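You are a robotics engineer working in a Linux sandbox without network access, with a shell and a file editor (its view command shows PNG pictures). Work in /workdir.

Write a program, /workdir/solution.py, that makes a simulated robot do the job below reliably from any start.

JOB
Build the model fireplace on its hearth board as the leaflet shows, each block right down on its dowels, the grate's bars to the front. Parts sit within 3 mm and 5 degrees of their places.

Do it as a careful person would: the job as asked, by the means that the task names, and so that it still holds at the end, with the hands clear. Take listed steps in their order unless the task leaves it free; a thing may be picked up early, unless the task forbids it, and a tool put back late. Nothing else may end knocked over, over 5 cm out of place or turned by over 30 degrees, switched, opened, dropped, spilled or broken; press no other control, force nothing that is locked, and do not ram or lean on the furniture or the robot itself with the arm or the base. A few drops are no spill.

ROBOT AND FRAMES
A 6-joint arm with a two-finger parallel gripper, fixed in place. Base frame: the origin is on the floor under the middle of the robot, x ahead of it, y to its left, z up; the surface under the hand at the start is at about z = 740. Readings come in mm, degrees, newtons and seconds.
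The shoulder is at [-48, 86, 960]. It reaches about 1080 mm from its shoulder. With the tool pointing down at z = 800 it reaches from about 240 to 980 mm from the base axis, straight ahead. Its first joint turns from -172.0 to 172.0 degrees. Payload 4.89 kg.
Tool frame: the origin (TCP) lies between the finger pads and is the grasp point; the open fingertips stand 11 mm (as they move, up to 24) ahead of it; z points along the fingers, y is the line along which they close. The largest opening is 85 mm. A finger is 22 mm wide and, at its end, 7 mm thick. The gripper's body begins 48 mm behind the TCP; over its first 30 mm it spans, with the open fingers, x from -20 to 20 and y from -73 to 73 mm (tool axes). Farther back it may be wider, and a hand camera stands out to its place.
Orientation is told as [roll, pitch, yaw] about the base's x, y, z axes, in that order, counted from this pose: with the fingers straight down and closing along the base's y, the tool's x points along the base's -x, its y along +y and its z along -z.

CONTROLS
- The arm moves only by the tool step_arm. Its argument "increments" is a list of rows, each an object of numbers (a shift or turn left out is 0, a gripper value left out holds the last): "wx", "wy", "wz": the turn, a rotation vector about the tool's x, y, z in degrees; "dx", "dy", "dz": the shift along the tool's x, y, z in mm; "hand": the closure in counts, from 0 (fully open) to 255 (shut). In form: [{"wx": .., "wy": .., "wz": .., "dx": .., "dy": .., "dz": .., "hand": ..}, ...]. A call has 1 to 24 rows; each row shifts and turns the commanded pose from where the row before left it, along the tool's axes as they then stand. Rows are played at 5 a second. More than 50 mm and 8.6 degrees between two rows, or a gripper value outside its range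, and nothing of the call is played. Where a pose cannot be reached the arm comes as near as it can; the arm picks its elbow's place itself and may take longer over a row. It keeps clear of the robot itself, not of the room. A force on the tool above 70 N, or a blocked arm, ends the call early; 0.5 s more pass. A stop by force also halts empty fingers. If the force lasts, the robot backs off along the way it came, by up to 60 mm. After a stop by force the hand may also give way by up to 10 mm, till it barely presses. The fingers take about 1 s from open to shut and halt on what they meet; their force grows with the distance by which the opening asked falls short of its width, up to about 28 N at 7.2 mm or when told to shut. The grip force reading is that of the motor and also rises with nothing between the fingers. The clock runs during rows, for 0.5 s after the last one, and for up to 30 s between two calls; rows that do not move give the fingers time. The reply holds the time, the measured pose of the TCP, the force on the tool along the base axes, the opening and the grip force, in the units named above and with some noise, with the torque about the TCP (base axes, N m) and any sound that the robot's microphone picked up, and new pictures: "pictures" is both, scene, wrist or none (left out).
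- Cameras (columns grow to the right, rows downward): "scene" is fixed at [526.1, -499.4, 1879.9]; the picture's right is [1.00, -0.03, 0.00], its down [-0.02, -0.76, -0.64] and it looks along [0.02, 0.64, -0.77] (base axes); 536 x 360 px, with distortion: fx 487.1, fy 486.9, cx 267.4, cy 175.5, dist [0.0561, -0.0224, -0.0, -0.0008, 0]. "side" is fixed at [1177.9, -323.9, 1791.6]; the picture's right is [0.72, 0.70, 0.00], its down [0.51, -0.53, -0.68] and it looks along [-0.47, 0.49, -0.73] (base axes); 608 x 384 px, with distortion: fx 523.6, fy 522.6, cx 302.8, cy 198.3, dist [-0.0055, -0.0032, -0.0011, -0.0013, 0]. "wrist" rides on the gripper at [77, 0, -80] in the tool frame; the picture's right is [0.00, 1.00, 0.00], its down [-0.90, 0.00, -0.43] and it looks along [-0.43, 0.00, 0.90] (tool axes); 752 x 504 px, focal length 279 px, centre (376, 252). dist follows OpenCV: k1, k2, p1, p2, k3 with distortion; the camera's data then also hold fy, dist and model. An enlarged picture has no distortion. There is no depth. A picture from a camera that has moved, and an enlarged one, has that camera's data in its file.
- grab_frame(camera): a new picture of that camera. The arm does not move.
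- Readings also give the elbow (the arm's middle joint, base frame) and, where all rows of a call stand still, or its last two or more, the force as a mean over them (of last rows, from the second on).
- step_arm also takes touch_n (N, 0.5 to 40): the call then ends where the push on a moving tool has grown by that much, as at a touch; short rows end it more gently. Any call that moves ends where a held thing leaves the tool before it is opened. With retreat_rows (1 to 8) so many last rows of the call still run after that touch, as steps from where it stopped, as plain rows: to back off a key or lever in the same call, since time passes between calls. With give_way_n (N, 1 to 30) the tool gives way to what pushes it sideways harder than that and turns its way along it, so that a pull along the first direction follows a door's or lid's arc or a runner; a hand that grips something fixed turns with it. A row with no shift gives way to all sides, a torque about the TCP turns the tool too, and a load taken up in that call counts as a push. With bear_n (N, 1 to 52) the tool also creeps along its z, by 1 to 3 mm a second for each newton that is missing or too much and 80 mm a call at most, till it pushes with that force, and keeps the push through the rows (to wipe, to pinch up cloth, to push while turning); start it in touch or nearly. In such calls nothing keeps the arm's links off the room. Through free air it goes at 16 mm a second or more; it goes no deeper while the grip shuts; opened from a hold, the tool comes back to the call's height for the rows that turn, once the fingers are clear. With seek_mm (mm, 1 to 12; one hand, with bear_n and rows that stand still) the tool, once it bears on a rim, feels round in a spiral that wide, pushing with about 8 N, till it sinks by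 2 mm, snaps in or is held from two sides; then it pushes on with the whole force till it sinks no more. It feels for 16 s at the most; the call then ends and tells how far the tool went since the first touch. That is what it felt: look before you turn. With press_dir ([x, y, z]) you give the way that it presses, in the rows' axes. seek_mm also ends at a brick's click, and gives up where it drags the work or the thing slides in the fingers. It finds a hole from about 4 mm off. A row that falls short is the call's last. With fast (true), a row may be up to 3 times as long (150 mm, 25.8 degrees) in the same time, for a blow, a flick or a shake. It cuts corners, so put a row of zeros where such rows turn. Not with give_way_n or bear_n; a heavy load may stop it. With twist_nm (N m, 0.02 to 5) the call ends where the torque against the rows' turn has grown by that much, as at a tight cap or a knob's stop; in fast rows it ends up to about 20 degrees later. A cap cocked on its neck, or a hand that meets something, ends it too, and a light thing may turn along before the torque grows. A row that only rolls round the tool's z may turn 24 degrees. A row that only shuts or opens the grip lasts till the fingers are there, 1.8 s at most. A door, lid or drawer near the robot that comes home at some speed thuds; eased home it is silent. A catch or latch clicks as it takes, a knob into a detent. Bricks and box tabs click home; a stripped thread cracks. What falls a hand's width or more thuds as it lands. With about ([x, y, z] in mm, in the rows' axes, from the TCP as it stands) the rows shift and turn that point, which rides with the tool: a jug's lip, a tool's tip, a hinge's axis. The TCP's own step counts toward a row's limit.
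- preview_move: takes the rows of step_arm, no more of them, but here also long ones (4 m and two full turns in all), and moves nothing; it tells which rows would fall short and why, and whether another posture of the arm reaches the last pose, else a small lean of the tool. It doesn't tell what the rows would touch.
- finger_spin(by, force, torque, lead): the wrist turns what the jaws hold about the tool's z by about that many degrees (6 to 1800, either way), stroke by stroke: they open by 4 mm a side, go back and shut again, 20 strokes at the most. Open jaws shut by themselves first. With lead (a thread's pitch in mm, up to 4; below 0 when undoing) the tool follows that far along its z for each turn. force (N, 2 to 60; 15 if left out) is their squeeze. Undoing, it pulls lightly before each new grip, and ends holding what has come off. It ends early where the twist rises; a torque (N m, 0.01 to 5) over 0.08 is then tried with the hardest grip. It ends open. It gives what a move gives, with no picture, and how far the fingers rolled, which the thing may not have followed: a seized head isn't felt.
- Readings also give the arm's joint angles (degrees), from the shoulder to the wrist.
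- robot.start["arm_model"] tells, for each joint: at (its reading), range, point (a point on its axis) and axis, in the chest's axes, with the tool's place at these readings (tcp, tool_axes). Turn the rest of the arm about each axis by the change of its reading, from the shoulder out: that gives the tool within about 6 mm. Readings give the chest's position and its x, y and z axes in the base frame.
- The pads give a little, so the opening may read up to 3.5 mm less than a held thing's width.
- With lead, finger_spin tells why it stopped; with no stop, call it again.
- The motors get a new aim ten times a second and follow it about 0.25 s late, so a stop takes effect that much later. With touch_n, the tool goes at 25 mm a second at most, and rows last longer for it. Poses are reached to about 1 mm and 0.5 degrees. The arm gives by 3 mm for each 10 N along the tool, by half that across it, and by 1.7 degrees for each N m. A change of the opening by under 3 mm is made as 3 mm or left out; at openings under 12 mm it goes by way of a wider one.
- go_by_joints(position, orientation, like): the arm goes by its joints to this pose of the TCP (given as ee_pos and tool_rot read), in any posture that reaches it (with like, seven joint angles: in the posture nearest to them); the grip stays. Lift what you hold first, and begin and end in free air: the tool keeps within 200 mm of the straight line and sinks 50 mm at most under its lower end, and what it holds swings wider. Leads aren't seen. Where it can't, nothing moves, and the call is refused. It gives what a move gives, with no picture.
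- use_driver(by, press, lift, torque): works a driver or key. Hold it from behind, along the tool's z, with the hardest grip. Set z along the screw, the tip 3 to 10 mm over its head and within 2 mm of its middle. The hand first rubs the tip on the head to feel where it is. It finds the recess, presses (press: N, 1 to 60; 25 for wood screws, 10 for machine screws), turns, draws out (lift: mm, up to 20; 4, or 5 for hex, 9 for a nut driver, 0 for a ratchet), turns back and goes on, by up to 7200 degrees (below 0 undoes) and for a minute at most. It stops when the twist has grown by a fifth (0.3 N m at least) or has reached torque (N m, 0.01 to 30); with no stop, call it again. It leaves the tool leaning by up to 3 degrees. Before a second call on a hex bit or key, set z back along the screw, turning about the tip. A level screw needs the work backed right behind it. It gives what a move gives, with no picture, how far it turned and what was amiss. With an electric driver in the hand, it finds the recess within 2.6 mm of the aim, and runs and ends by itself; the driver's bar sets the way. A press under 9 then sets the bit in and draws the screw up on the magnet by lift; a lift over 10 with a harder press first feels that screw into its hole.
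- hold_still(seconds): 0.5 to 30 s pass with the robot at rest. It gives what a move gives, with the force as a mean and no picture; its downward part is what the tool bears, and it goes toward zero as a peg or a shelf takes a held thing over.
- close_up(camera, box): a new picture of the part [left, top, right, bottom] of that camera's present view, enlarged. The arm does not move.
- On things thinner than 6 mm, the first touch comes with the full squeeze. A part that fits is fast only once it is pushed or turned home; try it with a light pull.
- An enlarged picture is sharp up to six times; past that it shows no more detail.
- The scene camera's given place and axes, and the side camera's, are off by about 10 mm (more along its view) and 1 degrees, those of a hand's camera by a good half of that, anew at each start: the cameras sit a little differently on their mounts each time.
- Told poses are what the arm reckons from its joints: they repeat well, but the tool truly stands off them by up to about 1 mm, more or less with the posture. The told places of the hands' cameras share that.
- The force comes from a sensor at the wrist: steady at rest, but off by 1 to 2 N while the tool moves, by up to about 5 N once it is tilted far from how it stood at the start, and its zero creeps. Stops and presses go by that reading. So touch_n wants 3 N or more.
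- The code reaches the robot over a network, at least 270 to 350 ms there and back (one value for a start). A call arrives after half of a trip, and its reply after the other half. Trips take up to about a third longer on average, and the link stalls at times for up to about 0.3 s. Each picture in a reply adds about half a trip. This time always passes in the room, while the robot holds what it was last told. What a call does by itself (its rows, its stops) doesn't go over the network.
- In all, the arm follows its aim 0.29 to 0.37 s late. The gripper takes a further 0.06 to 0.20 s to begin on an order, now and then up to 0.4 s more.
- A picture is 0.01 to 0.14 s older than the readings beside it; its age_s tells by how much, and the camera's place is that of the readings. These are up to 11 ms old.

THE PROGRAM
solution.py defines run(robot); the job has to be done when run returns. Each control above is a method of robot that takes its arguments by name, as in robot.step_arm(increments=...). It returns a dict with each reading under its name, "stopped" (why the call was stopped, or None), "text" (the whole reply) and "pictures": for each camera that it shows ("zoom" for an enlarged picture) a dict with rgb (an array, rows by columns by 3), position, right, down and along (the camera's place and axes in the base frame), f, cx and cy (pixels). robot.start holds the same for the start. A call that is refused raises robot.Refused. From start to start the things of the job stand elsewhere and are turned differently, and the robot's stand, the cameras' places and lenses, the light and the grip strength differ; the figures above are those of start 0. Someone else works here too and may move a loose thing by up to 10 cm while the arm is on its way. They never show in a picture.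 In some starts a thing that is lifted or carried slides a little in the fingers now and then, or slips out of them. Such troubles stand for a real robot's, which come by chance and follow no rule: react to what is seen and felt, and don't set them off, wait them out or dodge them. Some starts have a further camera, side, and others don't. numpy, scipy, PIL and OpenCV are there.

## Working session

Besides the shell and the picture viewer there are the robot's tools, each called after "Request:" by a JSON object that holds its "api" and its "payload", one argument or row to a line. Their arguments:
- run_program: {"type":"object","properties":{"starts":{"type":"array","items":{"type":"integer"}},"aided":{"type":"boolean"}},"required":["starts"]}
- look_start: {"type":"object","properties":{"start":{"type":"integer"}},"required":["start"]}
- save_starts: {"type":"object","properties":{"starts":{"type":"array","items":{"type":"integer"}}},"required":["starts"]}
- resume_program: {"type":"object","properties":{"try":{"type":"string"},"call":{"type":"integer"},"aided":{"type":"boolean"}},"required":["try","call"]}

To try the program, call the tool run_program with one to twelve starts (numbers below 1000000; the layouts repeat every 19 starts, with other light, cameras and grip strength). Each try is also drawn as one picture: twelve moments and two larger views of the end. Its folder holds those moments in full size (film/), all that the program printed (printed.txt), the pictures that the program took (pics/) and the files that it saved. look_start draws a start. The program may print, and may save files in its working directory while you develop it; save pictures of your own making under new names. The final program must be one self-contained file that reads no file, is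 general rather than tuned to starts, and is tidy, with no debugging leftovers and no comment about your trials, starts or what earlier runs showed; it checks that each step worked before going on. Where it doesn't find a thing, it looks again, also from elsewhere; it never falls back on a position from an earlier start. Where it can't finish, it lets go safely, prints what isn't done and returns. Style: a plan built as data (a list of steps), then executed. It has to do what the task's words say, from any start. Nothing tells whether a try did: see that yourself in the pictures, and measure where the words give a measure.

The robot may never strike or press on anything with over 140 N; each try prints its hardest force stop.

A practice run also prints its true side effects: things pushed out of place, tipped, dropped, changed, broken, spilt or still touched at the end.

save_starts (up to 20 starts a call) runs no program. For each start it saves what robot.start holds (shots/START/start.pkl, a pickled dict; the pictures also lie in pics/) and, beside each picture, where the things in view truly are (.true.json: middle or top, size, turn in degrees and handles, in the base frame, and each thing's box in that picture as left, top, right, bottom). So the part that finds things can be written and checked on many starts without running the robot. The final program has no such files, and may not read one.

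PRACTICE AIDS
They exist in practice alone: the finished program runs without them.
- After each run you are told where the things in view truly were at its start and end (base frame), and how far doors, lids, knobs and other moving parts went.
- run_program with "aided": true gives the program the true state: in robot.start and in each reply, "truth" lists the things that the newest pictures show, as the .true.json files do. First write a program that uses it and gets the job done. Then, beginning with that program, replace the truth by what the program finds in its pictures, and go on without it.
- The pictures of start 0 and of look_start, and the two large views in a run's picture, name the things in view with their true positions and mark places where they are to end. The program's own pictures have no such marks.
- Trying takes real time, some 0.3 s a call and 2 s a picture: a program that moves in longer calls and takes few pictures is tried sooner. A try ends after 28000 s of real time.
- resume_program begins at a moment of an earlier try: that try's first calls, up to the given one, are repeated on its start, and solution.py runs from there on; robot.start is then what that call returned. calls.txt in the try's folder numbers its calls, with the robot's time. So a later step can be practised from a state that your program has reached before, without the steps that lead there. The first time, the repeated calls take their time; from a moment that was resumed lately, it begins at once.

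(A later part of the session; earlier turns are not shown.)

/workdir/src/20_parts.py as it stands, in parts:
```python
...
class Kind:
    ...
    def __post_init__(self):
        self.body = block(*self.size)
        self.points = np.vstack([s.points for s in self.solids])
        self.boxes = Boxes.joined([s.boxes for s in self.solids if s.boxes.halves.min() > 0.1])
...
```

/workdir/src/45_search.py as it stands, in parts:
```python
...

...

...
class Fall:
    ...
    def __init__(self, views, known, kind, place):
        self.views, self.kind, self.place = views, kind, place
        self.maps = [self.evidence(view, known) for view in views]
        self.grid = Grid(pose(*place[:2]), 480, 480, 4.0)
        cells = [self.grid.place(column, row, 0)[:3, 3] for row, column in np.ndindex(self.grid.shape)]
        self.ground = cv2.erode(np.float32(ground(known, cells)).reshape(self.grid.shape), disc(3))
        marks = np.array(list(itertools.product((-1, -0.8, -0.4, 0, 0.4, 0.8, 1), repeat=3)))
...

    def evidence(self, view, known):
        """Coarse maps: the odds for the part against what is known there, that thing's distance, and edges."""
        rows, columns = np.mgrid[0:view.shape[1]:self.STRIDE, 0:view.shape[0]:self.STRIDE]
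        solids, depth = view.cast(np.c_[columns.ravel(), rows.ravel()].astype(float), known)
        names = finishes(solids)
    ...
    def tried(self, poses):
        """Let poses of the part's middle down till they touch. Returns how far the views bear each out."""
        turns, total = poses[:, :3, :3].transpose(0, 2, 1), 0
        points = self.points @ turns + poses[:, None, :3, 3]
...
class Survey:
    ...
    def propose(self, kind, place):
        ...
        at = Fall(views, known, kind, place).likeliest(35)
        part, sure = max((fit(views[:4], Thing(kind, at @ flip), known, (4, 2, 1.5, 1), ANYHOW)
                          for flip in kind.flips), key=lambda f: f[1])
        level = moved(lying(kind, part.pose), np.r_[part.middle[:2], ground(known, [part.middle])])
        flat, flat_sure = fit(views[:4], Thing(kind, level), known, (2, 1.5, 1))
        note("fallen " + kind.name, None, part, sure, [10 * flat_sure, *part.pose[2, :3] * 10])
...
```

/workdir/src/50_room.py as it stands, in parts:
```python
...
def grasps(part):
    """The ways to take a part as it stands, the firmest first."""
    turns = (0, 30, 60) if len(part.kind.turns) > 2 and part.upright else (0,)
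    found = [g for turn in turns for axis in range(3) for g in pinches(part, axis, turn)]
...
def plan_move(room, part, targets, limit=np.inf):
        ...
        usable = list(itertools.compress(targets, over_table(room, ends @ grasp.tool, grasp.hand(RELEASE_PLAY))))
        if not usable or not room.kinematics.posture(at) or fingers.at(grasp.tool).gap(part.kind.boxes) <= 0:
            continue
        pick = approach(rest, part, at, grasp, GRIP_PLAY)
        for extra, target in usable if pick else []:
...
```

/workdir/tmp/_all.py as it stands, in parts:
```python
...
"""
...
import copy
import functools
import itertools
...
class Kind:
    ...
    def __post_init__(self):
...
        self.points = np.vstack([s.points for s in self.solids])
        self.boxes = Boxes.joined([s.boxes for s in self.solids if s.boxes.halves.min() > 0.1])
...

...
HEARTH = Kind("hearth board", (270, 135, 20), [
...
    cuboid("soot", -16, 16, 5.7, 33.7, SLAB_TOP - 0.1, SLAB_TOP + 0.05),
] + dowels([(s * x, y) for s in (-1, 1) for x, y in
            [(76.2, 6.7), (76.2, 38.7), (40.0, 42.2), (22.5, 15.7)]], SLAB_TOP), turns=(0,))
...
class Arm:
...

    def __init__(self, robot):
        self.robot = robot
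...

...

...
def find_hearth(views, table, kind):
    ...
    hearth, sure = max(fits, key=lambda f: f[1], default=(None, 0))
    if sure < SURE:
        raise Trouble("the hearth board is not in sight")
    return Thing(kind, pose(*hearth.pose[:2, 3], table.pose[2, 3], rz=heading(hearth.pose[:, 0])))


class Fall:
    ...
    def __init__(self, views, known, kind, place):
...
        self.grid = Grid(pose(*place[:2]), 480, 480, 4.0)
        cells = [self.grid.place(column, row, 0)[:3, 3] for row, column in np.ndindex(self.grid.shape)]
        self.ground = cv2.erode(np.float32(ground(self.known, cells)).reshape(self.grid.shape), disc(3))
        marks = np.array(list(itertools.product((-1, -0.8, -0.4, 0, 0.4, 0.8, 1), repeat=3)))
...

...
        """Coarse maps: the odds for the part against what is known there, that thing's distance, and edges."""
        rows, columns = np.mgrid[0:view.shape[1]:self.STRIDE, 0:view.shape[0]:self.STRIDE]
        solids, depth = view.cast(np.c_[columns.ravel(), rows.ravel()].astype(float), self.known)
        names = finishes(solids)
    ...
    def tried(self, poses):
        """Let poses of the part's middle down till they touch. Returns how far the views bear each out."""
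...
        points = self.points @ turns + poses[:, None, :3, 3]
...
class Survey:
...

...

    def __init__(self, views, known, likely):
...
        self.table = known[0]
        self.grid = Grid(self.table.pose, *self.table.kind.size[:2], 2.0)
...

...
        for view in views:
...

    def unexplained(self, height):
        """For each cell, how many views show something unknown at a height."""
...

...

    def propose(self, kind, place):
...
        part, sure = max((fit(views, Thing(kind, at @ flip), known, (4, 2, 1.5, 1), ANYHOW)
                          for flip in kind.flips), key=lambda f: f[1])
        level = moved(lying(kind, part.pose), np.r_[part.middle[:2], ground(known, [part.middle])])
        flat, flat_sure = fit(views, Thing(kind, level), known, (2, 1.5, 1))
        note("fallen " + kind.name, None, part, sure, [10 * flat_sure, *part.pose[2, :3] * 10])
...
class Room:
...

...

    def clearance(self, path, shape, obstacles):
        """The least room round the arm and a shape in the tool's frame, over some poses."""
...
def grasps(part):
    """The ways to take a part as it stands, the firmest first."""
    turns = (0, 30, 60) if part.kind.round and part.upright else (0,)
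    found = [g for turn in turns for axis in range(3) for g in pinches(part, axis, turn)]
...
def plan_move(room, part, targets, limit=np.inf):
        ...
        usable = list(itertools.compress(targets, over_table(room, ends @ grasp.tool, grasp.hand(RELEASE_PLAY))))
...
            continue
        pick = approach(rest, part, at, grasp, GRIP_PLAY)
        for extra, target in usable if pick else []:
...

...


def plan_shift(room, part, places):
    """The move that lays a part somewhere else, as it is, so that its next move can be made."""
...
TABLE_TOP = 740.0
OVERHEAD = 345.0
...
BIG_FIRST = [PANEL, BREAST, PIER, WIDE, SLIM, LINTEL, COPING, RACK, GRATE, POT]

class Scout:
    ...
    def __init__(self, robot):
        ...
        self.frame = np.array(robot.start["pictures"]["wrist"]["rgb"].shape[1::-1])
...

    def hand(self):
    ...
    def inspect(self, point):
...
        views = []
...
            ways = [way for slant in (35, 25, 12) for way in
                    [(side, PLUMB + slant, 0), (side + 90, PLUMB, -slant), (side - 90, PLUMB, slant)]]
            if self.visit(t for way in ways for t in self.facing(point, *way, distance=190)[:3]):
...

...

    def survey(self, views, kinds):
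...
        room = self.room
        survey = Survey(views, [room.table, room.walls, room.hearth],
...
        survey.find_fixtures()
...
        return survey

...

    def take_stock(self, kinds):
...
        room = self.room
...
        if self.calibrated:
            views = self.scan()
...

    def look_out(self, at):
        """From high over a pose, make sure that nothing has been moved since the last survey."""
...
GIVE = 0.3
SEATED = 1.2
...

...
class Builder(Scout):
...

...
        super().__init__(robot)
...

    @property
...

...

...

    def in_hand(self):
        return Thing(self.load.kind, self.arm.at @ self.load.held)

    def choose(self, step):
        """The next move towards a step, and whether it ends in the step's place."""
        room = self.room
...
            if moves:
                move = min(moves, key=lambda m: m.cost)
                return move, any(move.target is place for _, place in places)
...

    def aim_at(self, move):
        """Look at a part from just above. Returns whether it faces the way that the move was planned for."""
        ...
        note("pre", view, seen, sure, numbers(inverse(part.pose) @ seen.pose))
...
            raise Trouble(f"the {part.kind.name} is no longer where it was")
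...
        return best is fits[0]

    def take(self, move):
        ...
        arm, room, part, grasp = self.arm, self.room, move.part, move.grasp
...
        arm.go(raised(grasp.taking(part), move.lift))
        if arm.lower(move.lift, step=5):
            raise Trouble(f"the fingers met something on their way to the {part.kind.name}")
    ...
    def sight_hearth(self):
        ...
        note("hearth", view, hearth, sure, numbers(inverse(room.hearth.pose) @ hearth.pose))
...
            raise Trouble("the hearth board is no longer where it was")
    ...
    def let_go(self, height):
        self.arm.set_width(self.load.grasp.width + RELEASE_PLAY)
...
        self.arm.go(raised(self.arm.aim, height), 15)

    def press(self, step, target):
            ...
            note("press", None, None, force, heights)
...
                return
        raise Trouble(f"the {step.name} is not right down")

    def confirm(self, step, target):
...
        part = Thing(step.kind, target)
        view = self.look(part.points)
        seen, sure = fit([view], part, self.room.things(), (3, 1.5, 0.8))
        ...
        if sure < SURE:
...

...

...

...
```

```bash
cd /workdir; python3 - <<'EOF'
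exec(open('tmp/ed.py').read())
between('45_search','    def __init__(self, views, known, likely):','    def unexplained(self, height):','''    LEVELS = [*range(0, 88, 4), *range(88, 200, 12)]

    def __init__(self, views, known, likely):
        self.views, self.known, self.likely = [], list(known), list(likely)
        self.table = known[0]
        self.grid = Grid(self.table.pose, *self.table.kind.size[:2], 2.0)
        self.heights = np.full(self.grid.shape[::-1], self.LEVELS[-1])
        self.add(views)

    def add(self, views):
        self.views += views
        for view in views:
            bare = cv2.erode(view.bare_table, disc(3))
            for below, height in itertools.pairwise(self.LEVELS):
                self.heights[(self.heights >= height) & (self.grid.lay(view, bare, height) > 0)] = below

''')
between('45_search','    def propose(self, kind, place):','        part, sure = max((fit(views[:4]','''    def locate(self, kind, place):
        """Roughly where a part lies that has fallen far or near from a place."""
        return Fall(self.views, self.known, kind, place).likeliest(75)[:3, 3]

    def propose(self, kind, place):
        """Add how a part most likely lies at a place to the poses that are worth trying."""
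        fall = Fall(self.views, self.known, kind, place)
        at, views, known = fall.likeliest(35), fall.views[:4], fall.known
''')
sub('45_search',('fit(views[:4], Thing(kind, at @ flip)','fit(views, Thing(kind, at @ flip)'),('fit(views[:4], Thing(kind, level)','fit(views, Thing(kind, level)'),
('''        self.views, self.kind, self.place = views, kind, place
        self.maps = [self.evidence(view, known) for view in views]
''','''        self.known, self.kind, self.place = known[:1] + known[2:], kind, place
        self.views = sorted(best_views(views, place, len(views)), key=lambda view: -view.scale(place))[:6]
        self.maps = [self.evidence(view) for view in self.views]
'''),('np.float32(ground(known, cells))','np.float32(ground(self.known, cells))'),('def evidence(self, view, known):','def evidence(self, view):'),
('.astype(float), known)','.astype(float), self.known)'),
("turns, total = poses[:, :3, :3].transpose(0, 2, 1), 0","turns, total = poses[:, :3, :3].transpose(0, 2, 1), np.zeros(len(poses))"))

between('60_scout','    def survey(self, views, kinds','    def look_out','''    def adopt(self, survey):
        room, found = self.room, survey.known[3:]
        room.loose = [t for t in found if t.kind in BIG_FIRST]
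        room.fixtures = [t for t in found if t.kind not in BIG_FIRST] + survey.clutter()
        note("survey", survey.views, None, len(room.loose), [10 * t.sure for t in found])

    def survey(self, views, kinds):
        """Find the parts that stand upright on the table, and what else is there."""
        room = self.room
        survey = Survey(views, [room.table, room.walls, room.hearth],
                        [t for t in room.loose + room.fixtures if t.upright])
        survey.find_fixtures()
        for kind in sorted(kinds, key=BIG_FIRST.index):
            survey.match(kind, survey.guesses(kind), CLEAR)
        self.adopt(survey)
        return survey

    def search(self, survey, missing, last):
        """Look closely for parts that lie in any way, nearest first to where one was last known."""
        hearth, visited = self.room.hearth.middle, []
        places = [survey.grid.outline(blob)[0][:3, 3] for blob in survey.leftovers(1)[:5]]
        places += [survey.locate(kind, near) for kind in missing for near in (last, hearth)]
        for place in sorted(places, key=lambda place: np.hypot(*(place - last)[:2])):
            if missing and all(np.hypot(*(place - other)[:2]) > 35 for other in visited):
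                visited.append(place)
                place = np.r_[place[:2], ground(survey.known[:1] + survey.known[2:], [place])]
                survey.add(self.inspect(place))
                for kind in list(missing):
                    survey.propose(kind, place)
                    if survey.match(kind, [], CLEAR, 5):
                        missing.remove(kind)
        for kind in missing:
            survey.match(kind, [], FAINT, 5)
        self.adopt(survey)

    def take_stock(self, kinds):
        """Find everything on the table anew. What has been handled or knocked over may lie in any way."""
        room = self.room
        doubtful = {t for t in room.loose if not t.upright} | ({self.handled} - {None})
        if self.calibrated:
            views = self.scan()
            guess = find_hearth(views, room.table, hearth_with(self.done))
            room.hearth, _ = fit(best_views(views, guess.middle, 4), guess, [room.table])
        else:
            views = self.settle_in()
        survey = self.survey(views, (Counter(kinds) - Counter(t.kind for t in doubtful)).elements())
        missing = (Counter(kinds) - Counter(t.kind for t in room.loose)).elements()
        if len(room.loose) < len(kinds):
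            self.search(survey, sorted(missing, key=BIG_FIRST.index), (self.handled or room.hearth).middle)
        self.fresh, self.rounds = True, self.rounds + 1

''')
sub('60_scout',('''        self.lens = self.rig = None
        self.done, self.calibrated, self.fresh = [], False, False
''','''        self.lens = self.rig = self.handled = None
        self.done, self.rounds, self.calibrated, self.fresh = [], 0, False, False
'''),
('''        """Close views of a point from all round."""
        views = []
        for side in (-135, -45, 45, 135):''','''        """Close views of a point from all round, from other sides in each round."""
        views = []
        for side in np.arange(-135, 180, 90) + 30 * (self.rounds % 3 - 1):'''))

sub('50_room',('''    def clearance(self, path''','''    def on_hearth(self, part):
        """Whether a loose part lies over the slab, or over what is built on it."""
        return part.boxes.lifts(SLAB.boxes.at(self.hearth.pose).grown(5)).max() > -np.inf

    def clearance(self, path'''),
('''        if not usable or not room.kinematics.posture(at) or fingers.at(grasp.tool).gap(part.kind.boxes) <= 0:
            continue
''','''        way = [raised(part.pose @ grasp.tool, height) for height in (0, 10, 20, 30)]
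        if not usable or not room.kinematics.posture(at) or fingers.at(way).gap(part.boxes) <= 0:
            continue
'''),
('''def plan_shift(room''','''def plan_aside(room, part, places):
    """The move that takes a part out of the way, onto the table."""
    return plan_next(room, part, []) or plan_move(room, part, spots(room, part, [lying(part.kind, part.pose)]))


def plan_shift(room'''))
sub('20_parts',('''HEARTH = Kind("hearth board", (270, 135, 20), [
    cuboid("board", -135, 135, -67.5, 67.5, 0, 20),
    cuboid("stone", -104.7, 104.7, -28.0, 49.5, 20, SLAB_TOP),
''','''SLAB = cuboid("stone", -104.7, 104.7, -28.0, 49.5, 20, SLAB_TOP)
HEARTH = Kind("hearth board", (270, 135, 20), [
    cuboid("board", -135, 135, -67.5, 67.5, 0, 20), SLAB,
'''))
EOF
grep -n "def rows\|def skims" src/*.py
```

```text
src/30_arm.py:87:    def rows(stops, step):
src/50_room.py:93:    def skims(ends, shape, obstacles):
```

```bash
cd /workdir; python3 - <<'EOF'
exec(open('tmp/ed.py').read())
between('70_build','    def __init__(self, robot):','    def aim_at','''    def __init__(self, robot, plan):
        super().__init__(robot)
        self.plan, self.load = plan, None

    @property
    def left(self):
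        return [step for step in self.plan if step not in self.done]

    def record(self, steps):
        self.done = steps
        self.room.hearth = Thing(hearth_with(steps), self.room.hearth.pose)

    def places(self, step):
        """A step's place, at each of the turns that leave its part alike."""
        return [self.room.hearth.pose @ pose(*step.place, rz=turn) for turn in step.kind.turns]

    def in_hand(self):
        return Thing(self.load.kind, self.arm.at @ self.load.held)

    def choose(self, step):
        """The next move towards a step, and whether it ends in the step's place."""
        room = self.room
        parts = [part for part in room.loose if part.kind is step.kind]
        if len(parts) < sum(other.kind is step.kind for other in self.left):
            raise Trouble(f"a {step.kind.name} is not in sight")
        strays = [part for part in room.loose if room.on_hearth(part)]
        if len(strays) == 1 and strays[0] in parts:
            parts, strays = strays, []
        places = [(0.0, place) for place in self.places(step)]
        for planner, some in [(plan_aside, strays), (plan_next, parts), (plan_shift, parts)]:
            moves = [move for move in (planner(room, part, places) for part in some) if move]
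            if moves:
                move = min(moves, key=lambda m: m.cost)
                return move, any(move.target is place for _, place in places)
        raise Trouble(f"the {step.name} can't be reached")

''')
sub('70_build',('''        if sure < SURE:
            raise Trouble(f"the {part.kind.name} is no longer where it was")
        round_part = len(part.kind.turns) > 2 and part.upright
        part.pose = moved(part.pose, seen.middle - part.middle) if round_part else seen.pose
''','''        if sure < (SURE if part.upright else GLIMPSE):
            raise Trouble(f"the {part.kind.name} is no longer where it was")
        part.pose = moved(part.pose, seen.middle - part.middle) if part.kind.round and part.upright else seen.pose
'''),('if sure < 0.3:','if sure < GLIMPSE:'),
('''        arm.go(raised(grasp.taking(part), move.lift))
        if arm.lower''','''        self.handled = part
        arm.go(raised(grasp.taking(part), move.lift))
        if arm.lower'''),
('''        self.load = None
        self.arm.go(raised(self.arm.aim, height), 15)''','''        self.handled, self.load = self.in_hand(), None
        self.arm.go(raised(self.arm.aim, height), 15)'''),
('''            if max(heights) < SEATED:
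''','''            if -2 * SEATED < min(heights) and max(heights) < SEATED:
'''),('SEATED = 1.2\nSETBACKS = 14','SEATED = 1.2\nIN_PLACE, ALIGNED = 2.0, 3.5\nMOVES, SETBACKS = 10, 20'))
between('70_build','    def confirm(self, step','    def relocate','''    def confirm(self, step, target):
        """See how a part stands at its place; one on dowels can only stand right."""
        part = Thing(step.kind, target)
        view = self.look(part.points)
        seen, sure = fit([view], part, self.room.things(), (3, 1.5, 0.8))
        note("placed", view, seen, sure, numbers(inverse(part.pose) @ seen.pose))
        if sure < SURE:
            raise Trouble(f"the {step.name} is not to be seen in its place")
        self.room.loose.append(part if step.gates else seen)

    def complete(self, step):
        """If a part stands in a step's place, press it home and count the step as done."""
        room = self.room
        for part, place in itertools.product(room.loose, self.places(step)):
            shift, turn = apart(place, part.pose)
            if part.kind is step.kind and shift < IN_PLACE and turn < (20 if part.kind.round else ALIGNED):
                self.handled, part.pose = part, place
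                if step.press:
                    self.press(step, place)
                room.loose.remove(part)
                self.handled = None
                return self.record(self.done + [step])

    def review(self):
        """After a fall: see that the parts without dowels are still in place, where they lie open."""
        for step in [step for step in self.done if not step.gates]:
            part, others = Thing(step.kind, self.places(step)[0]), [s for s in self.done if s is not step]
            above = (at for yaw in (0, 90, -90) for at in self.facing(part.middle, yaw, PLUMB))
            covered = part.boxes.lifts(hearth_with(others).boxes.at(self.room.hearth.pose)).max() > 20
            if not covered and self.visit(above):
                self.record(others)
                self.confirm(step, part.pose)
                self.complete(step)

''')
sub('70_build',('''        self.confirm(step, target)
        room.hearth = Thing(hearth_with(self.done + [step]), room.hearth.pose)
        if step.press:
            self.press(step, self.place(step))
        self.done.append(step)
''','''        self.confirm(step, target)
'''),('''            self.install(step, move) if final else self.relocate(move)
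''','''            if final:
                self.install(step, move)
            else:
                self.relocate(move)
        self.handled = None
'''),('''        if load and arm.width > 5:
            part = self.in_hand()
''','''        if load:
            self.handled = part = self.in_hand()
        if load and arm.width > 5:
'''))
between('70_build','    def carry_out(self, plan):',None,'''    def carry_out(self, step):
        for _ in range(MOVES):
            self.complete(step)
            if step in self.done:
                return
            self.advance(step)
        raise Trouble(f"the {step.name} does not get to its place")

    def build(self):
        """Work through the plan, taking stock afresh after each setback. Returns the last one."""
        setback = None
        for _ in range(SETBACKS):
            try:
                self.free_hand()
                self.take_stock([step.kind for step in self.left])
                if self.handled:
                    self.review()
                for step in self.left:
                    self.carry_out(step)
                break
            except Trouble as trouble:
                setback = trouble
                note("TROUBLE " + str(trouble))
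        return setback

    def withdraw(self):
        """End with the hand empty and well clear of the model."""
        arm, room = self.arm, self.room
        with contextlib.suppress(Trouble):
            self.free_hand()
        with contextlib.suppress(Trouble):
            if self.load:
                arm.lower(arm.aim[2, 3] - TABLE_TOP, step=5)
                self.let_go(max(self.handled.kind.size))
            if room.hearth:
                self.visit(self.facing(raised(room.hearth.pose, 150)[:3, 3], 0, 45, distance=260))
                note("end", self.look(), room.hearth)


def run(robot):
    builder = Builder(robot, PLAN)
    setback = builder.build()
    builder.withdraw()
    if builder.left:
        print(f"Not done: {', '.join(step.name for step in builder.left)}. Last setback: {setback}.")
    else:
        print("The fireplace is built.")
''')
sub('00_head',('import copy\n','import contextlib\nimport copy\n'))
sub('45_search',('FAINT, SURE, CLEAR = 0.42, 0.5, 0.6','GLIMPSE, FAINT, SURE, CLEAR = 0.3, 0.42, 0.5, 0.6'))
sub('20_parts',('''        self.body = block(*self.size)
''','''        self.body, self.round = block(*self.size), len(self.turns) > 2
'''))
sub('50_room',('if len(part.kind.turns) > 2 and part.upright','if part.kind.round and part.upright'))
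sub('60_scout',('OVERHEAD = 345.0\n','OVERHEAD = 345.0\nPLUMB = -11.0\n'),('[(side, slant - 11, 0), (side + 90, -11, -slant), (side - 90, -11, slant)]','[(side, PLUMB + slant, 0), (side + 90, PLUMB, -slant), (side - 90, PLUMB, slant)]'))
s=open('tmp/hooks.py').read()
s=s.replace("def _binit(self,robot):","def _binit(self,robot,plan):").replace("_bi(self,_Count(robot))","_bi(self,_Count(robot),plan)")
s=s.replace("    if view is not None:\n        vs=","    if view is not None and len(view if isinstance(view,list) else [0]):\n        vs=")
open('tmp/hooks.py','w').write(s)
s=open('tmp/mkres.py').read().replace("def _binit2(self,robot):","def _binit2(self,robot,plan):").replace("_bi2(self,robot)","_bi2(self,robot,plan)"); open('tmp/mkres.py','w').write(s)
s=open('tmp/h_drop.py').read().replace("self.place(s)","self.places(s)[0]").replace("_lost[0]==2","_lost[0]==3"); open('tmp/h_drop.py','w').write(s)
s=open('tmp/sum.py').read().replace("""            if val>0: line+=f' SURVEY#{n} -{val:.0f}'""","""            line+=f' S#{n}:{val:.0f}/{min(vec+[10])}'"""); open('tmp/sum.py','w').write(s)
EOF
./build.sh tmp/hooks.py; python3 -m pyflakes solution.py 2>&1 | head; grep -n "self.place(" src/*.py
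```

```text
python3.13: No module named pyflakes
src/45_search.py:30:        return self.place(column, row, turn), (length + 1) * self.cell, (width + 1) * self.cell
src/45_search.py:54:                yield self.place(column, row, turn[row, column])
```

Request:
{"api": "run_program", "payload": {
  "starts": [20,22,24,25,28,34,35,36],
  "aided": true
}}

```text
start 20: the program ran to its end; ended at 1132 s after 545 calls; force stops 0; side effects: none; picture: runs/021_start20/film.png
truly, at the start (base frame, mm): hearth board middle [628.0, 223.0, 762.0], turned -42.0 degrees; log rack middle [467.0, 344.0, 751.0], turned -130.0 degrees; brick pier middle [488.0, 128.0, 782.0], turned 67.0 degrees; log rack middle [570.0, 121.0, 751.0], turned -163.0 degrees; brick pier middle [689.0, 18.0, 782.0], turned 170.0 degrees; fire grate middle [465.0, 410.0, 750.0], turned -65.0 degrees; chimney breast middle [741.0, -41.0, 779.0], turned 165.0 degrees; brick wall panel middle [584.0, 527.0, 779.0], turned -42.0 degrees; brick lintel middle [965.0, 26.0, 751.0], turned -17.0 degrees; wide chimney block middle [409.0, 276.0, 771.0], turned -169.0 degrees; slim chimney block middle [876.0, -46.0, 772.0], turned -89.0 degrees; chimney coping middle [398.0, 382.0, 749.0], turned -118.0 degrees; chimney pot middle [663.0, -102.0, 751.0], turned 36.0 degrees; door lever middle [-59.0, 396.0, 1021.0], turned to -0.0 degrees (shut 0.0, open 40.0); glue bottle middle [396.0, 679.0, 827.0], turned -35.0 degrees
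truly, at the end (base frame, mm): hearth board middle [628.0, 223.0, 762.0], turned -42.0 degrees; log rack middle [603.0, 266.0, 788.0], turned -42.0 degrees; brick pier middle [699.0, 189.0, 819.0], turned 138.0 degrees; log rack middle [673.0, 203.0, 788.0], turned -42.0 degrees; brick pier middle [586.0, 291.0, 819.0], turned 139.0 degrees; fire grate middle [640.0, 238.0, 787.0], turned -42.0 degrees; chimney breast middle [634.0, 229.0, 816.0], turned -42.0 degrees; brick wall panel middle [656.0, 255.0, 816.0], turned -42.0 degrees; brick lintel middle [643.0, 240.0, 866.0], turned -42.0 degrees; wide chimney block middle [643.0, 240.0, 901.0], turned 138.0 degrees; slim chimney block middle [643.0, 240.0, 957.0], turned -42.0 degrees; chimney coping middle [644.0, 240.0, 991.0], turned -42.0 degrees; chimney pot middle [644.0, 240.0, 1005.0], turned 41.0 degrees; leaflet middle [785.0, 313.0, 885.0], turned -45.0 degrees
truly, parts that move: door lever turns from 0 (shut) to 40 (open) degrees: -0 at the start, -0 to -0 on the way, -0 at the end
c41 the fire grate is no longer where it was
c316 stopped in row 10: the held thing left the tool; the commanded
c317 the wide chimney block has left the fingers
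c364 something has been moved
The fireplace is built.
calls 545 t 1131.1 real 905

start 22: the program ran to its end; ended at 980 s after 485 calls; force stops 0; side effects: none; picture: runs/021_start22/film.png
truly, at the start (base frame, mm): hearth board middle [691.0, 308.0, 762.0], turned 113.0 degrees; log rack middle [443.0, 697.0, 751.0], turned -51.0 degrees; brick pier middle [437.0, 559.0, 782.0], turned 161.0 degrees; log rack middle [899.0, 122.0, 751.0], turned 18.0 degrees; brick pier middle [890.0, 42.0, 782.0], turned -170.0 degrees; fire grate middle [476.0, 501.0, 750.0], turned 171.0 degrees; chimney breast middle [762.0, 80.0, 779.0], turned -134.0 degrees; brick wall panel middle [590.0, 650.0, 779.0], turned -35.0 degrees; brick lintel middle [1086.0, 211.0, 751.0], turned -43.0 degrees; wide chimney block middle [586.0, 510.0, 771.0], turned -21.0 degrees; slim chimney block middle [950.0, 190.0, 772.0], turned -134.0 degrees; chimney coping middle [376.0, 602.0, 749.0], turned 166.0 degrees; chimney pot middle [1042.0, 165.0, 751.0], turned -98.0 degrees
truly, at the end (base frame, mm): hearth board middle [692.0, 308.0, 762.0], turned 113.0 degrees; log rack middle [696.0, 258.0, 788.0], turned 113.0 degrees; brick pier middle [701.0, 229.0, 819.0], turned 113.0 degrees; log rack middle [658.0, 344.0, 788.0], turned 113.0 degrees; brick pier middle [641.0, 369.0, 819.0], turned 113.0 degrees; fire grate middle [673.0, 300.0, 787.0], turned 114.0 degrees; chimney breast middle [684.0, 304.0, 816.0], turned 113.0 degrees; brick wall panel middle [653.0, 291.0, 816.0], turned -67.0 degrees; brick lintel middle [671.0, 299.0, 866.0], turned -67.0 degrees; wide chimney block middle [671.0, 299.0, 901.0], turned -67.0 degrees; slim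 chimney block middle [671.0, 299.0, 957.0], turned -67.0 degrees; chimney coping middle [671.0, 299.0, 991.0], turned 113.0 degrees; chimney pot middle [671.0, 299.0, 1005.0], turned -108.0 degrees; leaflet middle [855.0, 467.0, 885.0], turned -51.0 degrees
truly, parts that move: door lever turns from 0 (shut) to 40 (open) degrees: -0 at the start, -0 to -0 on the way, -0 at the end
c258 the lintel can't be reached
c274 the lintel can't be reached
c290 the lintel can't be reached
The fireplace is built.
calls 485 t 979.4 real 811

start 24: the program ran to its end; ended at 873 s after 431 calls; force stops 0; side effects: none; picture: runs/021_start24/film.png
truly, at the start (base frame, mm): hearth board middle [580.0, 247.0, 762.0], turned -54.0 degrees; log rack middle [297.0, 565.0, 751.0], turned 7.0 degrees; brick pier middle [454.0, 167.0, 782.0], turned 144.0 degrees; log rack middle [542.0, 89.0, 751.0], turned -121.0 degrees; brick pier middle [666.0, 59.0, 782.0], turned 3.0 degrees; fire grate middle [357.0, 304.0, 750.0], turned -54.0 degrees; chimney breast middle [860.0, -68.0, 779.0], turned 66.0 degrees; brick wall panel middle [427.0, 577.0, 779.0], turned -30.0 degrees; brick lintel middle [926.0, 137.0, 751.0], turned -34.0 degrees; wide chimney block middle [380.0, 478.0, 771.0], turned 135.0 degrees; slim chimney block middle [727.0, -31.0, 772.0], turned -1.0 degrees; chimney coping middle [274.0, 460.0, 749.0], turned -153.0 degrees; chimney pot middle [787.0, -114.0, 751.0], turned 70.0 degrees; leaflet middle [682.0, 403.0, 885.0], turned -44.0 degrees
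truly, at the end (base frame, mm): hearth board middle [580.0, 247.0, 762.0], turned -54.0 degrees; log rack middle [565.0, 294.0, 788.0], turned -53.0 degrees; brick pier middle [553.0, 322.0, 819.0], turned 126.0 degrees; log rack middle [621.0, 219.0, 788.0], turned -54.0 degrees; brick pier middle [643.0, 199.0, 819.0], turned -54.0 degrees; fire grate middle [596.0, 259.0, 787.0], turned -54.0 degrees; chimney breast middle [587.0, 252.0, 816.0], turned -54.0 degrees; brick wall panel middle [614.0, 272.0, 816.0], turned -54.0 degrees; brick lintel middle [598.0, 261.0, 866.0], turned -54.0 degrees; wide chimney block middle [598.0, 261.0, 901.0], turned 126.0 degrees; slim chimney block middle [598.0, 261.0, 957.0], turned -53.0 degrees; chimney coping middle [598.0, 261.0, 991.0], turned 127.0 degrees; chimney pot middle [598.0, 262.0, 1005.0], turned 89.0 degrees; leaflet middle [682.0, 403.0, 885.0], turned -44.0 degrees
truly, parts that move: door lever turns from 0 (shut) to 40 (open) degrees: -0 at the start, -0 to -0 on the way, -0 at the end
c102 the chimney breast can't be reached
The fireplace is built.
calls 431 t 872.6 real 782

start 25: the program ran to its end; ended at 836 s after 417 calls; force stops 0; side effects: none; picture: runs/021_start25/film.png
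truly, at the start (base frame, mm): hearth board middle [520.0, 302.0, 762.0], turned -43.0 degrees; log rack middle [401.0, 512.0, 751.0], turned 67.0 degrees; brick pier middle [286.0, 326.0, 782.0], turned -105.0 degrees; log rack middle [390.0, 244.0, 751.0], turned 150.0 degrees; brick pier middle [472.0, 144.0, 782.0], turned -39.0 degrees; fire grate middle [347.0, 381.0, 750.0], turned -84.0 degrees; chimney breast middle [661.0, 132.0, 779.0], turned -47.0 degrees; brick wall panel middle [430.0, 640.0, 779.0], turned -73.0 degrees; brick lintel middle [743.0, -102.0, 751.0], turned -86.0 degrees; wide chimney block middle [305.0, 463.0, 771.0], turned 67.0 degrees; slim chimney block middle [836.0, 7.0, 772.0], turned -139.0 degrees; chimney coping middle [178.0, 455.0, 749.0], turned 6.0 degrees; chimney pot middle [533.0, 47.0, 751.0], turned 59.0 degrees
truly, at the end (base frame, mm): hearth board middle [520.0, 302.0, 762.0], turned -43.0 degrees; log rack middle [496.0, 347.0, 788.0], turned -43.0 degrees; brick pier middle [591.0, 266.0, 819.0], turned -44.0 degrees; log rack middle [565.0, 280.0, 788.0], turned -44.0 degrees; brick pier middle [480.0, 371.0, 819.0], turned -43.0 degrees; fire grate middle [534.0, 316.0, 787.0], turned -43.0 degrees; chimney breast middle [526.0, 308.0, 816.0], turned -44.0 degrees; brick wall panel middle [549.0, 332.0, 816.0], turned -44.0 degrees; brick lintel middle [535.0, 318.0, 866.0], turned -43.0 degrees; wide chimney block middle [535.0, 318.0, 901.0], turned 136.0 degrees; slim chimney block middle [535.0, 319.0, 957.0], turned 137.0 degrees; chimney coping middle [535.0, 319.0, 991.0], turned -43.0 degrees; chimney pot middle [535.0, 319.0, 1005.0], turned 64.0 degrees; leaflet middle [706.0, 375.0, 885.0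], turned -43.0 degrees
truly, parts that move: door lever turns from 0 (shut) to 40 (open) degrees: -0 at the start, -0 to -0 on the way, -0 at the end
c41 the fire grate is no longer where it was
The fireplace is built.
calls 417 t 835.0 real 695

start 28: the program ran to its end; ended at 920 s after 441 calls; force stops 0; side effects: none; picture: runs/021_start28/film.png
truly, at the start (base frame, mm): hearth board middle [548.0, 393.0, 762.0], turned -46.0 degrees; log rack middle [375.0, 522.0, 751.0], turned -45.0 degrees; brick pier middle [480.0, 682.0, 782.0], turned -116.0 degrees; log rack middle [712.0, 150.0, 751.0], turned -164.0 degrees; brick pier middle [858.0, 267.0, 782.0], turned -158.0 degrees; fire grate middle [289.0, 425.0, 750.0], turned 60.0 degrees; chimney breast middle [524.0, 229.0, 779.0], turned -144.0 degrees; brick wall panel middle [510.0, 744.0, 779.0], turned -48.0 degrees; brick lintel middle [810.0, 191.0, 751.0], turned -32.0 degrees; wide chimney block middle [357.0, 598.0, 771.0], turned -26.0 degrees; slim chimney block middle [649.0, 220.0, 772.0], turned -163.0 degrees; chimney coping middle [351.0, 389.0, 749.0], turned -96.0 degrees; chimney pot middle [794.0, 47.0, 751.0], turned -21.0 degrees; leaflet middle [687.0, 503.0, 885.0], turned -43.0 degrees
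truly, at the end (base frame, mm): hearth board middle [548.0, 393.0, 762.0], turned -46.0 degrees; log rack middle [591.0, 370.0, 788.0], turned -46.0 degrees; brick pier middle [617.0, 354.0, 819.0], turned -47.0 degrees; log rack middle [527.0, 438.0, 788.0], turned -46.0 degrees; brick pier middle [511.0, 464.0, 819.0], turned 134.0 degrees; fire grate middle [562.0, 406.0, 787.0], turned -46.0 degrees; chimney breast middle [554.0, 399.0, 816.0], turned -46.0 degrees; brick wall panel middle [578.0, 422.0, 816.0], turned -46.0 degrees; brick lintel middle [564.0, 409.0, 866.0], turned -46.0 degrees; wide chimney block middle [564.0, 410.0, 901.0], turned -46.0 degrees; slim chimney block middle [564.0, 410.0, 957.0], turned 134.0 degrees; chimney coping middle [564.0, 410.0, 991.0], turned -46.0 degrees; chimney pot middle [564.0, 410.0, 1005.0], turned -13.0 degrees; leaflet middle [687.0, 503.0, 885.0], turned -43.0 degrees
truly, parts that move: door lever turns from 0 (shut) to 40 (open) degrees: -0 at the start, -0 to -0 on the way, -0 at the end
c59 the fire grate is no longer where it was
The fireplace is built.
calls 441 t 919.6 real 784

start 34: the program ran to its end; ended at 863 s after 422 calls; force stops 0; side effects: none; picture: runs/021_start34/film.png
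truly, at the start (base frame, mm): hearth board middle [713.0, 202.0, 762.0], turned -41.0 degrees; log rack middle [489.0, 265.0, 751.0], turned 33.0 degrees; brick pier middle [236.0, 500.0, 782.0], turned -99.0 degrees; log rack middle [889.0, -135.0, 751.0], turned 154.0 degrees; brick pier middle [812.0, 0.0, 782.0], turned 139.0 degrees; fire grate middle [403.0, 283.0, 750.0], turned -125.0 degrees; chimney breast middle [615.0, 65.0, 779.0], turned -125.0 degrees; brick wall panel middle [557.0, 424.0, 779.0], turned -35.0 degrees; brick lintel middle [983.0, 92.0, 751.0], turned -100.0 degrees; wide chimney block middle [482.0, 381.0, 771.0], turned 46.0 degrees; slim chimney block middle [810.0, -90.0, 772.0], turned -17.0 degrees; chimney coping middle [394.0, 527.0, 749.0], turned 92.0 degrees; chimney pot middle [968.0, -128.0, 751.0], turned 27.0 degrees; leaflet middle [799.0, 370.0, 885.0], turned -44.0 degrees
truly, at the end (base frame, mm): hearth board middle [713.0, 202.0, 762.0], turned -41.0 degrees; log rack middle [688.0, 246.0, 788.0], turned -41.0 degrees; brick pier middle [785.0, 169.0, 819.0], turned -42.0 degrees; log rack middle [759.0, 183.0, 788.0], turned -42.0 degrees; brick pier middle [671.0, 269.0, 819.0], turned 139.0 degrees; fire grate middle [727.0, 217.0, 787.0], turned -42.0 degrees; chimney breast middle [719.0, 209.0, 816.0], turned -41.0 degrees; brick wall panel middle [741.0, 234.0, 816.0], turned -41.0 degrees; brick lintel middle [728.0, 219.0, 866.0], turned -41.0 degrees; wide chimney block middle [729.0, 219.0, 901.0], turned -41.0 degrees; slim chimney block middle [729.0, 219.0, 957.0], turned -42.0 degrees; chimney coping middle [729.0, 220.0, 991.0], turned 138.0 degrees; chimney pot middle [729.0, 220.0, 1005.0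], turned 34.0 degrees; leaflet middle [799.0, 370.0, 885.0], turned -44.0 degrees
truly, parts that move: door lever turns from 0 (shut) to 40 (open) degrees: -0 at the start, -0 to -0 on the way, -0 at the end
c61 something has been moved
The fireplace is built.
calls 422 t 862.1 real 725

start 35: the program ran to its end; ended at 770 s after 416 calls; force stops 0; side effects: none; picture: runs/021_start35/film.png
truly, at the start (base frame, mm): hearth board middle [672.0, 294.0, 762.0], turned -53.0 degrees; log rack middle [565.0, 147.0, 751.0], turned -117.0 degrees; brick pier middle [348.0, 432.0, 782.0], turned 162.0 degrees; log rack middle [970.0, -73.0, 751.0], turned 122.0 degrees; brick pier middle [728.0, 35.0, 782.0], turned 164.0 degrees; fire grate middle [373.0, 347.0, 750.0], turned 31.0 degrees; chimney breast middle [632.0, 95.0, 779.0], turned -57.0 degrees; brick wall panel middle [554.0, 512.0, 779.0], turned -37.0 degrees; brick lintel middle [945.0, 163.0, 751.0], turned -103.0 degrees; wide chimney block middle [425.0, 534.0, 771.0], turned -90.0 degrees; slim chimney block middle [865.0, 38.0, 772.0], turned 20.0 degrees; chimney coping middle [454.0, 301.0, 749.0], turned -137.0 degrees; chimney pot middle [815.0, -13.0, 751.0], turned -5.0 degrees; door lever middle [-24.0, 502.0, 1021.0], turned to -0.0 degrees (shut 0.0, open 40.0); glue bottle middle [431.0, 785.0, 827.0], turned -35.0 degrees
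truly, at the end (base frame, mm): hearth board middle [672.0, 294.0, 762.0], turned -53.0 degrees; log rack middle [656.0, 341.0, 788.0], turned -54.0 degrees; brick pier middle [645.0, 369.0, 819.0], turned 127.0 degrees; log rack middle [711.0, 265.0, 788.0], turned -54.0 degrees; brick pier middle [735.0, 246.0, 819.0], turned 126.0 degrees; fire grate middle [688.0, 305.0, 787.0], turned -54.0 degrees; chimney breast middle [678.0, 299.0, 816.0], turned -54.0 degrees; brick wall panel middle [705.0, 319.0, 816.0], turned -54.0 degrees; brick lintel middle [690.0, 307.0, 866.0], turned -53.0 degrees; wide chimney block middle [690.0, 307.0, 901.0], turned -54.0 degrees; slim chimney block middle [690.0, 307.0, 957.0], turned -53.0 degrees; chimney coping middle [690.0, 308.0, 991.0], turned -53.0 degrees; chimney pot middle [690.0, 308.0, 1005.0], turned -18.0 degrees; leaflet middle [788.0, 450.0, 885.0], turned -44.0 degrees
truly, parts that move: door lever turns from 0 (shut) to 40 (open) degrees: -0 at the start, -0 to -0 on the way, -0 at the end
The fireplace is built.
calls 416 t 769.6 real 691

start 36: the program ran to its end; ended at 903 s after 452 calls; force stops 0; side effects: none; picture: runs/021_start36/film.png
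truly, at the start (base frame, mm): hearth board middle [629.0, 431.0, 762.0], turned -53.0 degrees; log rack middle [394.0, 371.0, 751.0], turned 138.0 degrees; brick pier middle [478.0, 618.0, 782.0], turned 64.0 degrees; log rack middle [785.0, 16.0, 751.0], turned 154.0 degrees; brick pier middle [777.0, 113.0, 782.0], turned -4.0 degrees; fire grate middle [294.0, 622.0, 750.0], turned -133.0 degrees; chimney breast middle [531.0, 312.0, 779.0], turned -12.0 degrees; brick wall panel middle [399.0, 722.0, 779.0], turned -48.0 degrees; brick lintel middle [870.0, 238.0, 751.0], turned 129.0 degrees; wide chimney block middle [383.0, 640.0, 771.0], turned 79.0 degrees; slim chimney block middle [854.0, 91.0, 772.0], turned 121.0 degrees; chimney coping middle [311.0, 725.0, 749.0], turned 100.0 degrees; chimney pot middle [566.0, 239.0, 751.0], turned -156.0 degrees; door lever middle [-94.0, 644.0, 1021.0], turned to -0.0 degrees (shut 0.0, open 40.0); door middle [-298.0, 440.0, 999.0], turned to 0.0 degrees (shut 0.0, open 100.0)
truly, at the end (base frame, mm): hearth board middle [629.0, 431.0, 762.0], turned -53.0 degrees; log rack middle [614.0, 478.0, 788.0], turned -53.0 degrees; brick pier middle [693.0, 384.0, 819.0], turned 127.0 degrees; log rack middle [671.0, 402.0, 788.0], turned -53.0 degrees; brick pier middle [601.0, 505.0, 819.0], turned -53.0 degrees; fire grate middle [645.0, 443.0, 787.0], turned -53.0 degrees; chimney breast middle [636.0, 436.0, 816.0], turned -53.0 degrees; brick wall panel middle [663.0, 456.0, 816.0], turned -53.0 degrees; brick lintel middle [647.0, 445.0, 866.0], turned 127.0 degrees; wide chimney block middle [647.0, 445.0, 901.0], turned 127.0 degrees; slim chimney block middle [647.0, 445.0, 957.0], turned 127.0 degrees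; chimney coping middle [648.0, 445.0, 991.0], turned 127.0 degrees; chimney pot middle [648.0, 444.0, 1005.0], turned -159.0 degrees; leaflet middle [734.0, 565.0, 885.0], turned -45.0 degrees
truly, parts that move: door lever turns from 0 (shut) to 40 (open) degrees: -0 at the start, -0 to -0 on the way, -0 at the end; door turns from 0 (shut) to 100 (open) degrees: 0 at the start, 0 to 0 on the way, 0 at the end
c207 something has been moved
c306 there is no free way for the hand
The fireplace is built.
calls 452 t 902.2 real 749
```

```bash
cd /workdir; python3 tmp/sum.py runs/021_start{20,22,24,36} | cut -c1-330
```

```text
== runs/021_start20
 S#1:0/5.4 cal 0.8 6.6 S#3:12/7.1
c36 grate PRE#6 0.0 TROUBLE the fire grate is no longer where it was S#8:12/5.1
c59 grate
c64 grate
c70 grate stand 0.6
c93 left log rac stand 0.5
c115 right log ra stand 0.0
c137 chimney brea p4:0.6 PRESS20 [0.4, 0.1]
c169 left pier held#58 0.63 (0.1 6.5 -0.5)  [0.5 0.5 -0.5] y -0 t 1 p4:0.1 held#61 0.57 (0.3 6.3 -0.6)  [0.3 -0.5 0.2] y 0 t 0 PRESS20 [0.3, 0.3]
c201 right pier p4:0.3 PRESS20 [0.4, 0.4]
c234 wall panel p4:12.9@0.0,1.6 p4:-0.1@0.0,0.2 PRESS20 [0.2, 0.2]
c274 lintel p4:0.3 PRESS20 [0.4, 0.3]
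c305 wide chimney !stop c316: stopped in row 10: LEFT; the commanded pose is now the measured one [-198.  TROUBLE stopped in row 10: the held thing left the TROUBLE the wide chimney block has left the finger S#105:3/7.8 fallen wide chimney block#106 0.75 [1.4, -0.0, -0.0, -10.0] S#107:4/7.2
c342 wide chimney (shift) PRE#110 0.66 held#113 0.87 (0.0 0.0 0.0)  [-3.1 0.3 -5.2] y 0 t 90 stand 0.5
c361 wide chimney (shift) LOOK#116 [137.0, 66.0] TROUBLE something has been moved S#118:3/5.6 fallen wide chimney block#119 0.62 [6.3, 0.1, 10.0, -0.0] S#120:4/5.6
c392 wide chimney (shift) stand 0.7
c412 wide chimney p4:5.3 p12:3.7 p25:-0.0 PRESS20 [0.4]
c444 slim chimney held#146 0.76 (-0.1 5.2 -0.1)  [0.5 0.4 0.7] y -0 t 0 p4:5.7 p12:2.5 p25:0.8 held#151 0.74 (-0.0 5.1 -0.1)  [0.2 0.2 0.5] y -0 t 0 PRESS20 [0.5]
c475 coping p4:0.2 PRESS20 [0.2, 0.3]
c511 chimney pot held#170 0.42 (0.5 -1.7 0.7)  [0.0 -0.1 0.6] y 22 t 0 p4:1.3 p12:1.3 p25:0.8 held#175 0.41 (0.8 -2.1 1.2)  [-0.0 -0.2 1.0] y 23 t 0 PLACED#176 0.87 [0.5, -0.4, 10.1] PRESS20 [0.3] end#178 0.0 []
== runs/021_start22
 S#1:0/6.2 cal 0.78 7.8 S#3:12/6.3
c36 grate stand 0.5
c58 left log rac stand 0.2
c81 right log ra stand 0.0
c104 chimney brea p4:0.2 PRESS20 [0.1, 0.1]
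c137 left pier p4:0.0 PRESS20 [0.3, 0.3]
c170 right pier p4:0.1 PRESS20 [0.0, 0.2]
c204 wall panel p4:76.9@0.0,1.6 p4:76.9@-0.5,1.6 p4:12.2@0.5,1.6 p4:0.2@0.0,0.2 PRESS20 [0.0, 0.1] TROUBLE the lintel can't be reached S#82:5/7.4 TROUBLE the lintel can't be reached S#84:5/7.9 TROUBLE the lintel can't be reached S#86:5/5.1
c306 lintel (shift) stand 0.4
c326 lintel p4:-0.3 PRESS20 [0.3, 0.2]
c359 wide chimney p4:5.2 p12:3.2 p25:0.5 PRESS20 [0.2]
c391 slim chimney p4:5.5 p12:3.2 p25:0.2 PRESS20 [0.3]
c421 coping p4:0.1 PRESS20 [0.6, 0.4]
c454 chimney pot held#146 0.38 (0.0 0.0 0.0)  [0.8 0.5 -0.8] y -72 t 0 p4:0.3 held#149 0.38 (0.0 0.0 0.0)  [0.9 -0.2 -0.2] y -72 t 1 PLACED#150 0.93 [0.2, -0.1, -5.9] PRESS20 [0.3] end#152 0.0 []
== runs/021_start24
 S#1:0/6.7 cal 0.78 7.7 S#3:12/6.8
c36 grate stand -0.1
c58 left log rac stand 0.1
c80 right log ra stand -0.1 TROUBLE the chimney breast can't be reached S#32:9/5.9
c121 chimney brea p4:0.2 PRESS20 [-0.4, -0.7]
c153 left pier p4:-0.0 PRESS20 [-0.5, -0.8]
c185 right pier p4:-0.3 PRESS20 [-0.5, -0.9]
c217 wall panel p4:11.5@0.0,1.6 p4:2.4@0.0,0.2 p12:0.1@0.0,0.2 PRESS20 [-0.3, -0.3]
c259 lintel p4:0.1 PRESS20 [-0.6, -0.5]
c291 wide chimney p4:7.1 p12:7.1 p25:-0.0 held#101 0.9 (0.2 -7.1 2.6)  [0.7 -0.1 0.2] y 0 t 2 p4:5.1@0.0,1.5 p12:2.1@0.0,1.5 p25:-0.2@0.0,1.5 held#105 0.9 (0.0 -7.4 3.3)  [0.8 -0.3 0.1] y -0 t 0 PRESS20 [-0.6]
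c332 slim chimney p4:5.4 p12:4.1 p25:-0.8 held#118 0.86 (0.1 -1.1 -0.2)  [0.2 0.1 0.3] y 0 t 0 PRESS20 [-0.3]
c363 coping p4:0.1 PRESS20 [-0.4, -0.6]
c397 chimney pot p4:7.1 p12:7.1 p25:-1.1 held#142 0.42 (0.0 -1.4 0.2)  [-0.8 0.5 0.5] y -68 t 0 PRESS20 [-0.4] end#145 0.0 []
== runs/021_start36
 S#1:0/6.6 cal 0.81 7.7 S#3:12/6.2
c36 grate stand 0.1
c58 left log rac held#18 0.68 (0.0 0.0 0.0)  [1.9 -0.1 0.5] y 0 t 0 stand -0.3
c81 right log ra held#27 0.71 (0.0 0.0 0.0)  [1.7 0.7 -0.2] y -0 t 0 stand 0.2
c104 chimney brea p4:0.6 PRESS20 [-0.3, -0.3]
c137 left pier p4:0.2 PRESS20 [-0.2, -0.2]
c171 right pier p4:0.1 PRESS20 [-0.3, -0.3]
c204 wall panel LOOK#65 [129.0, 64.0] TROUBLE something has been moved S#67:6/5.5
c224 wall panel p4:77.3@0.0,1.6 p4:12.4@-0.5,1.6 p4:-0.3@0.0,0.2 PRESS20 [-0.1, -0.2]
c272 lintel p4:-0.2 PRESS20 [-0.3, -0.1]
c305 wide chimney TROUBLE there is no free way for the hand S#96:4/6.6
c324 wide chimney p4:5.3 p12:1.3 p25:0.4 PRESS20 [-0.3]
c356 slim chimney p4:5.6 p12:0.3 PRESS20 [-0.1]
c387 coping p4:0.2 PRESS20 [-0.2, 0.0]
c421 chimney pot p4:0.5 PLACED#142 0.82 [-0.3, -0.2, 3.5] PRESS20 [0.0] end#144 0.0 []
```

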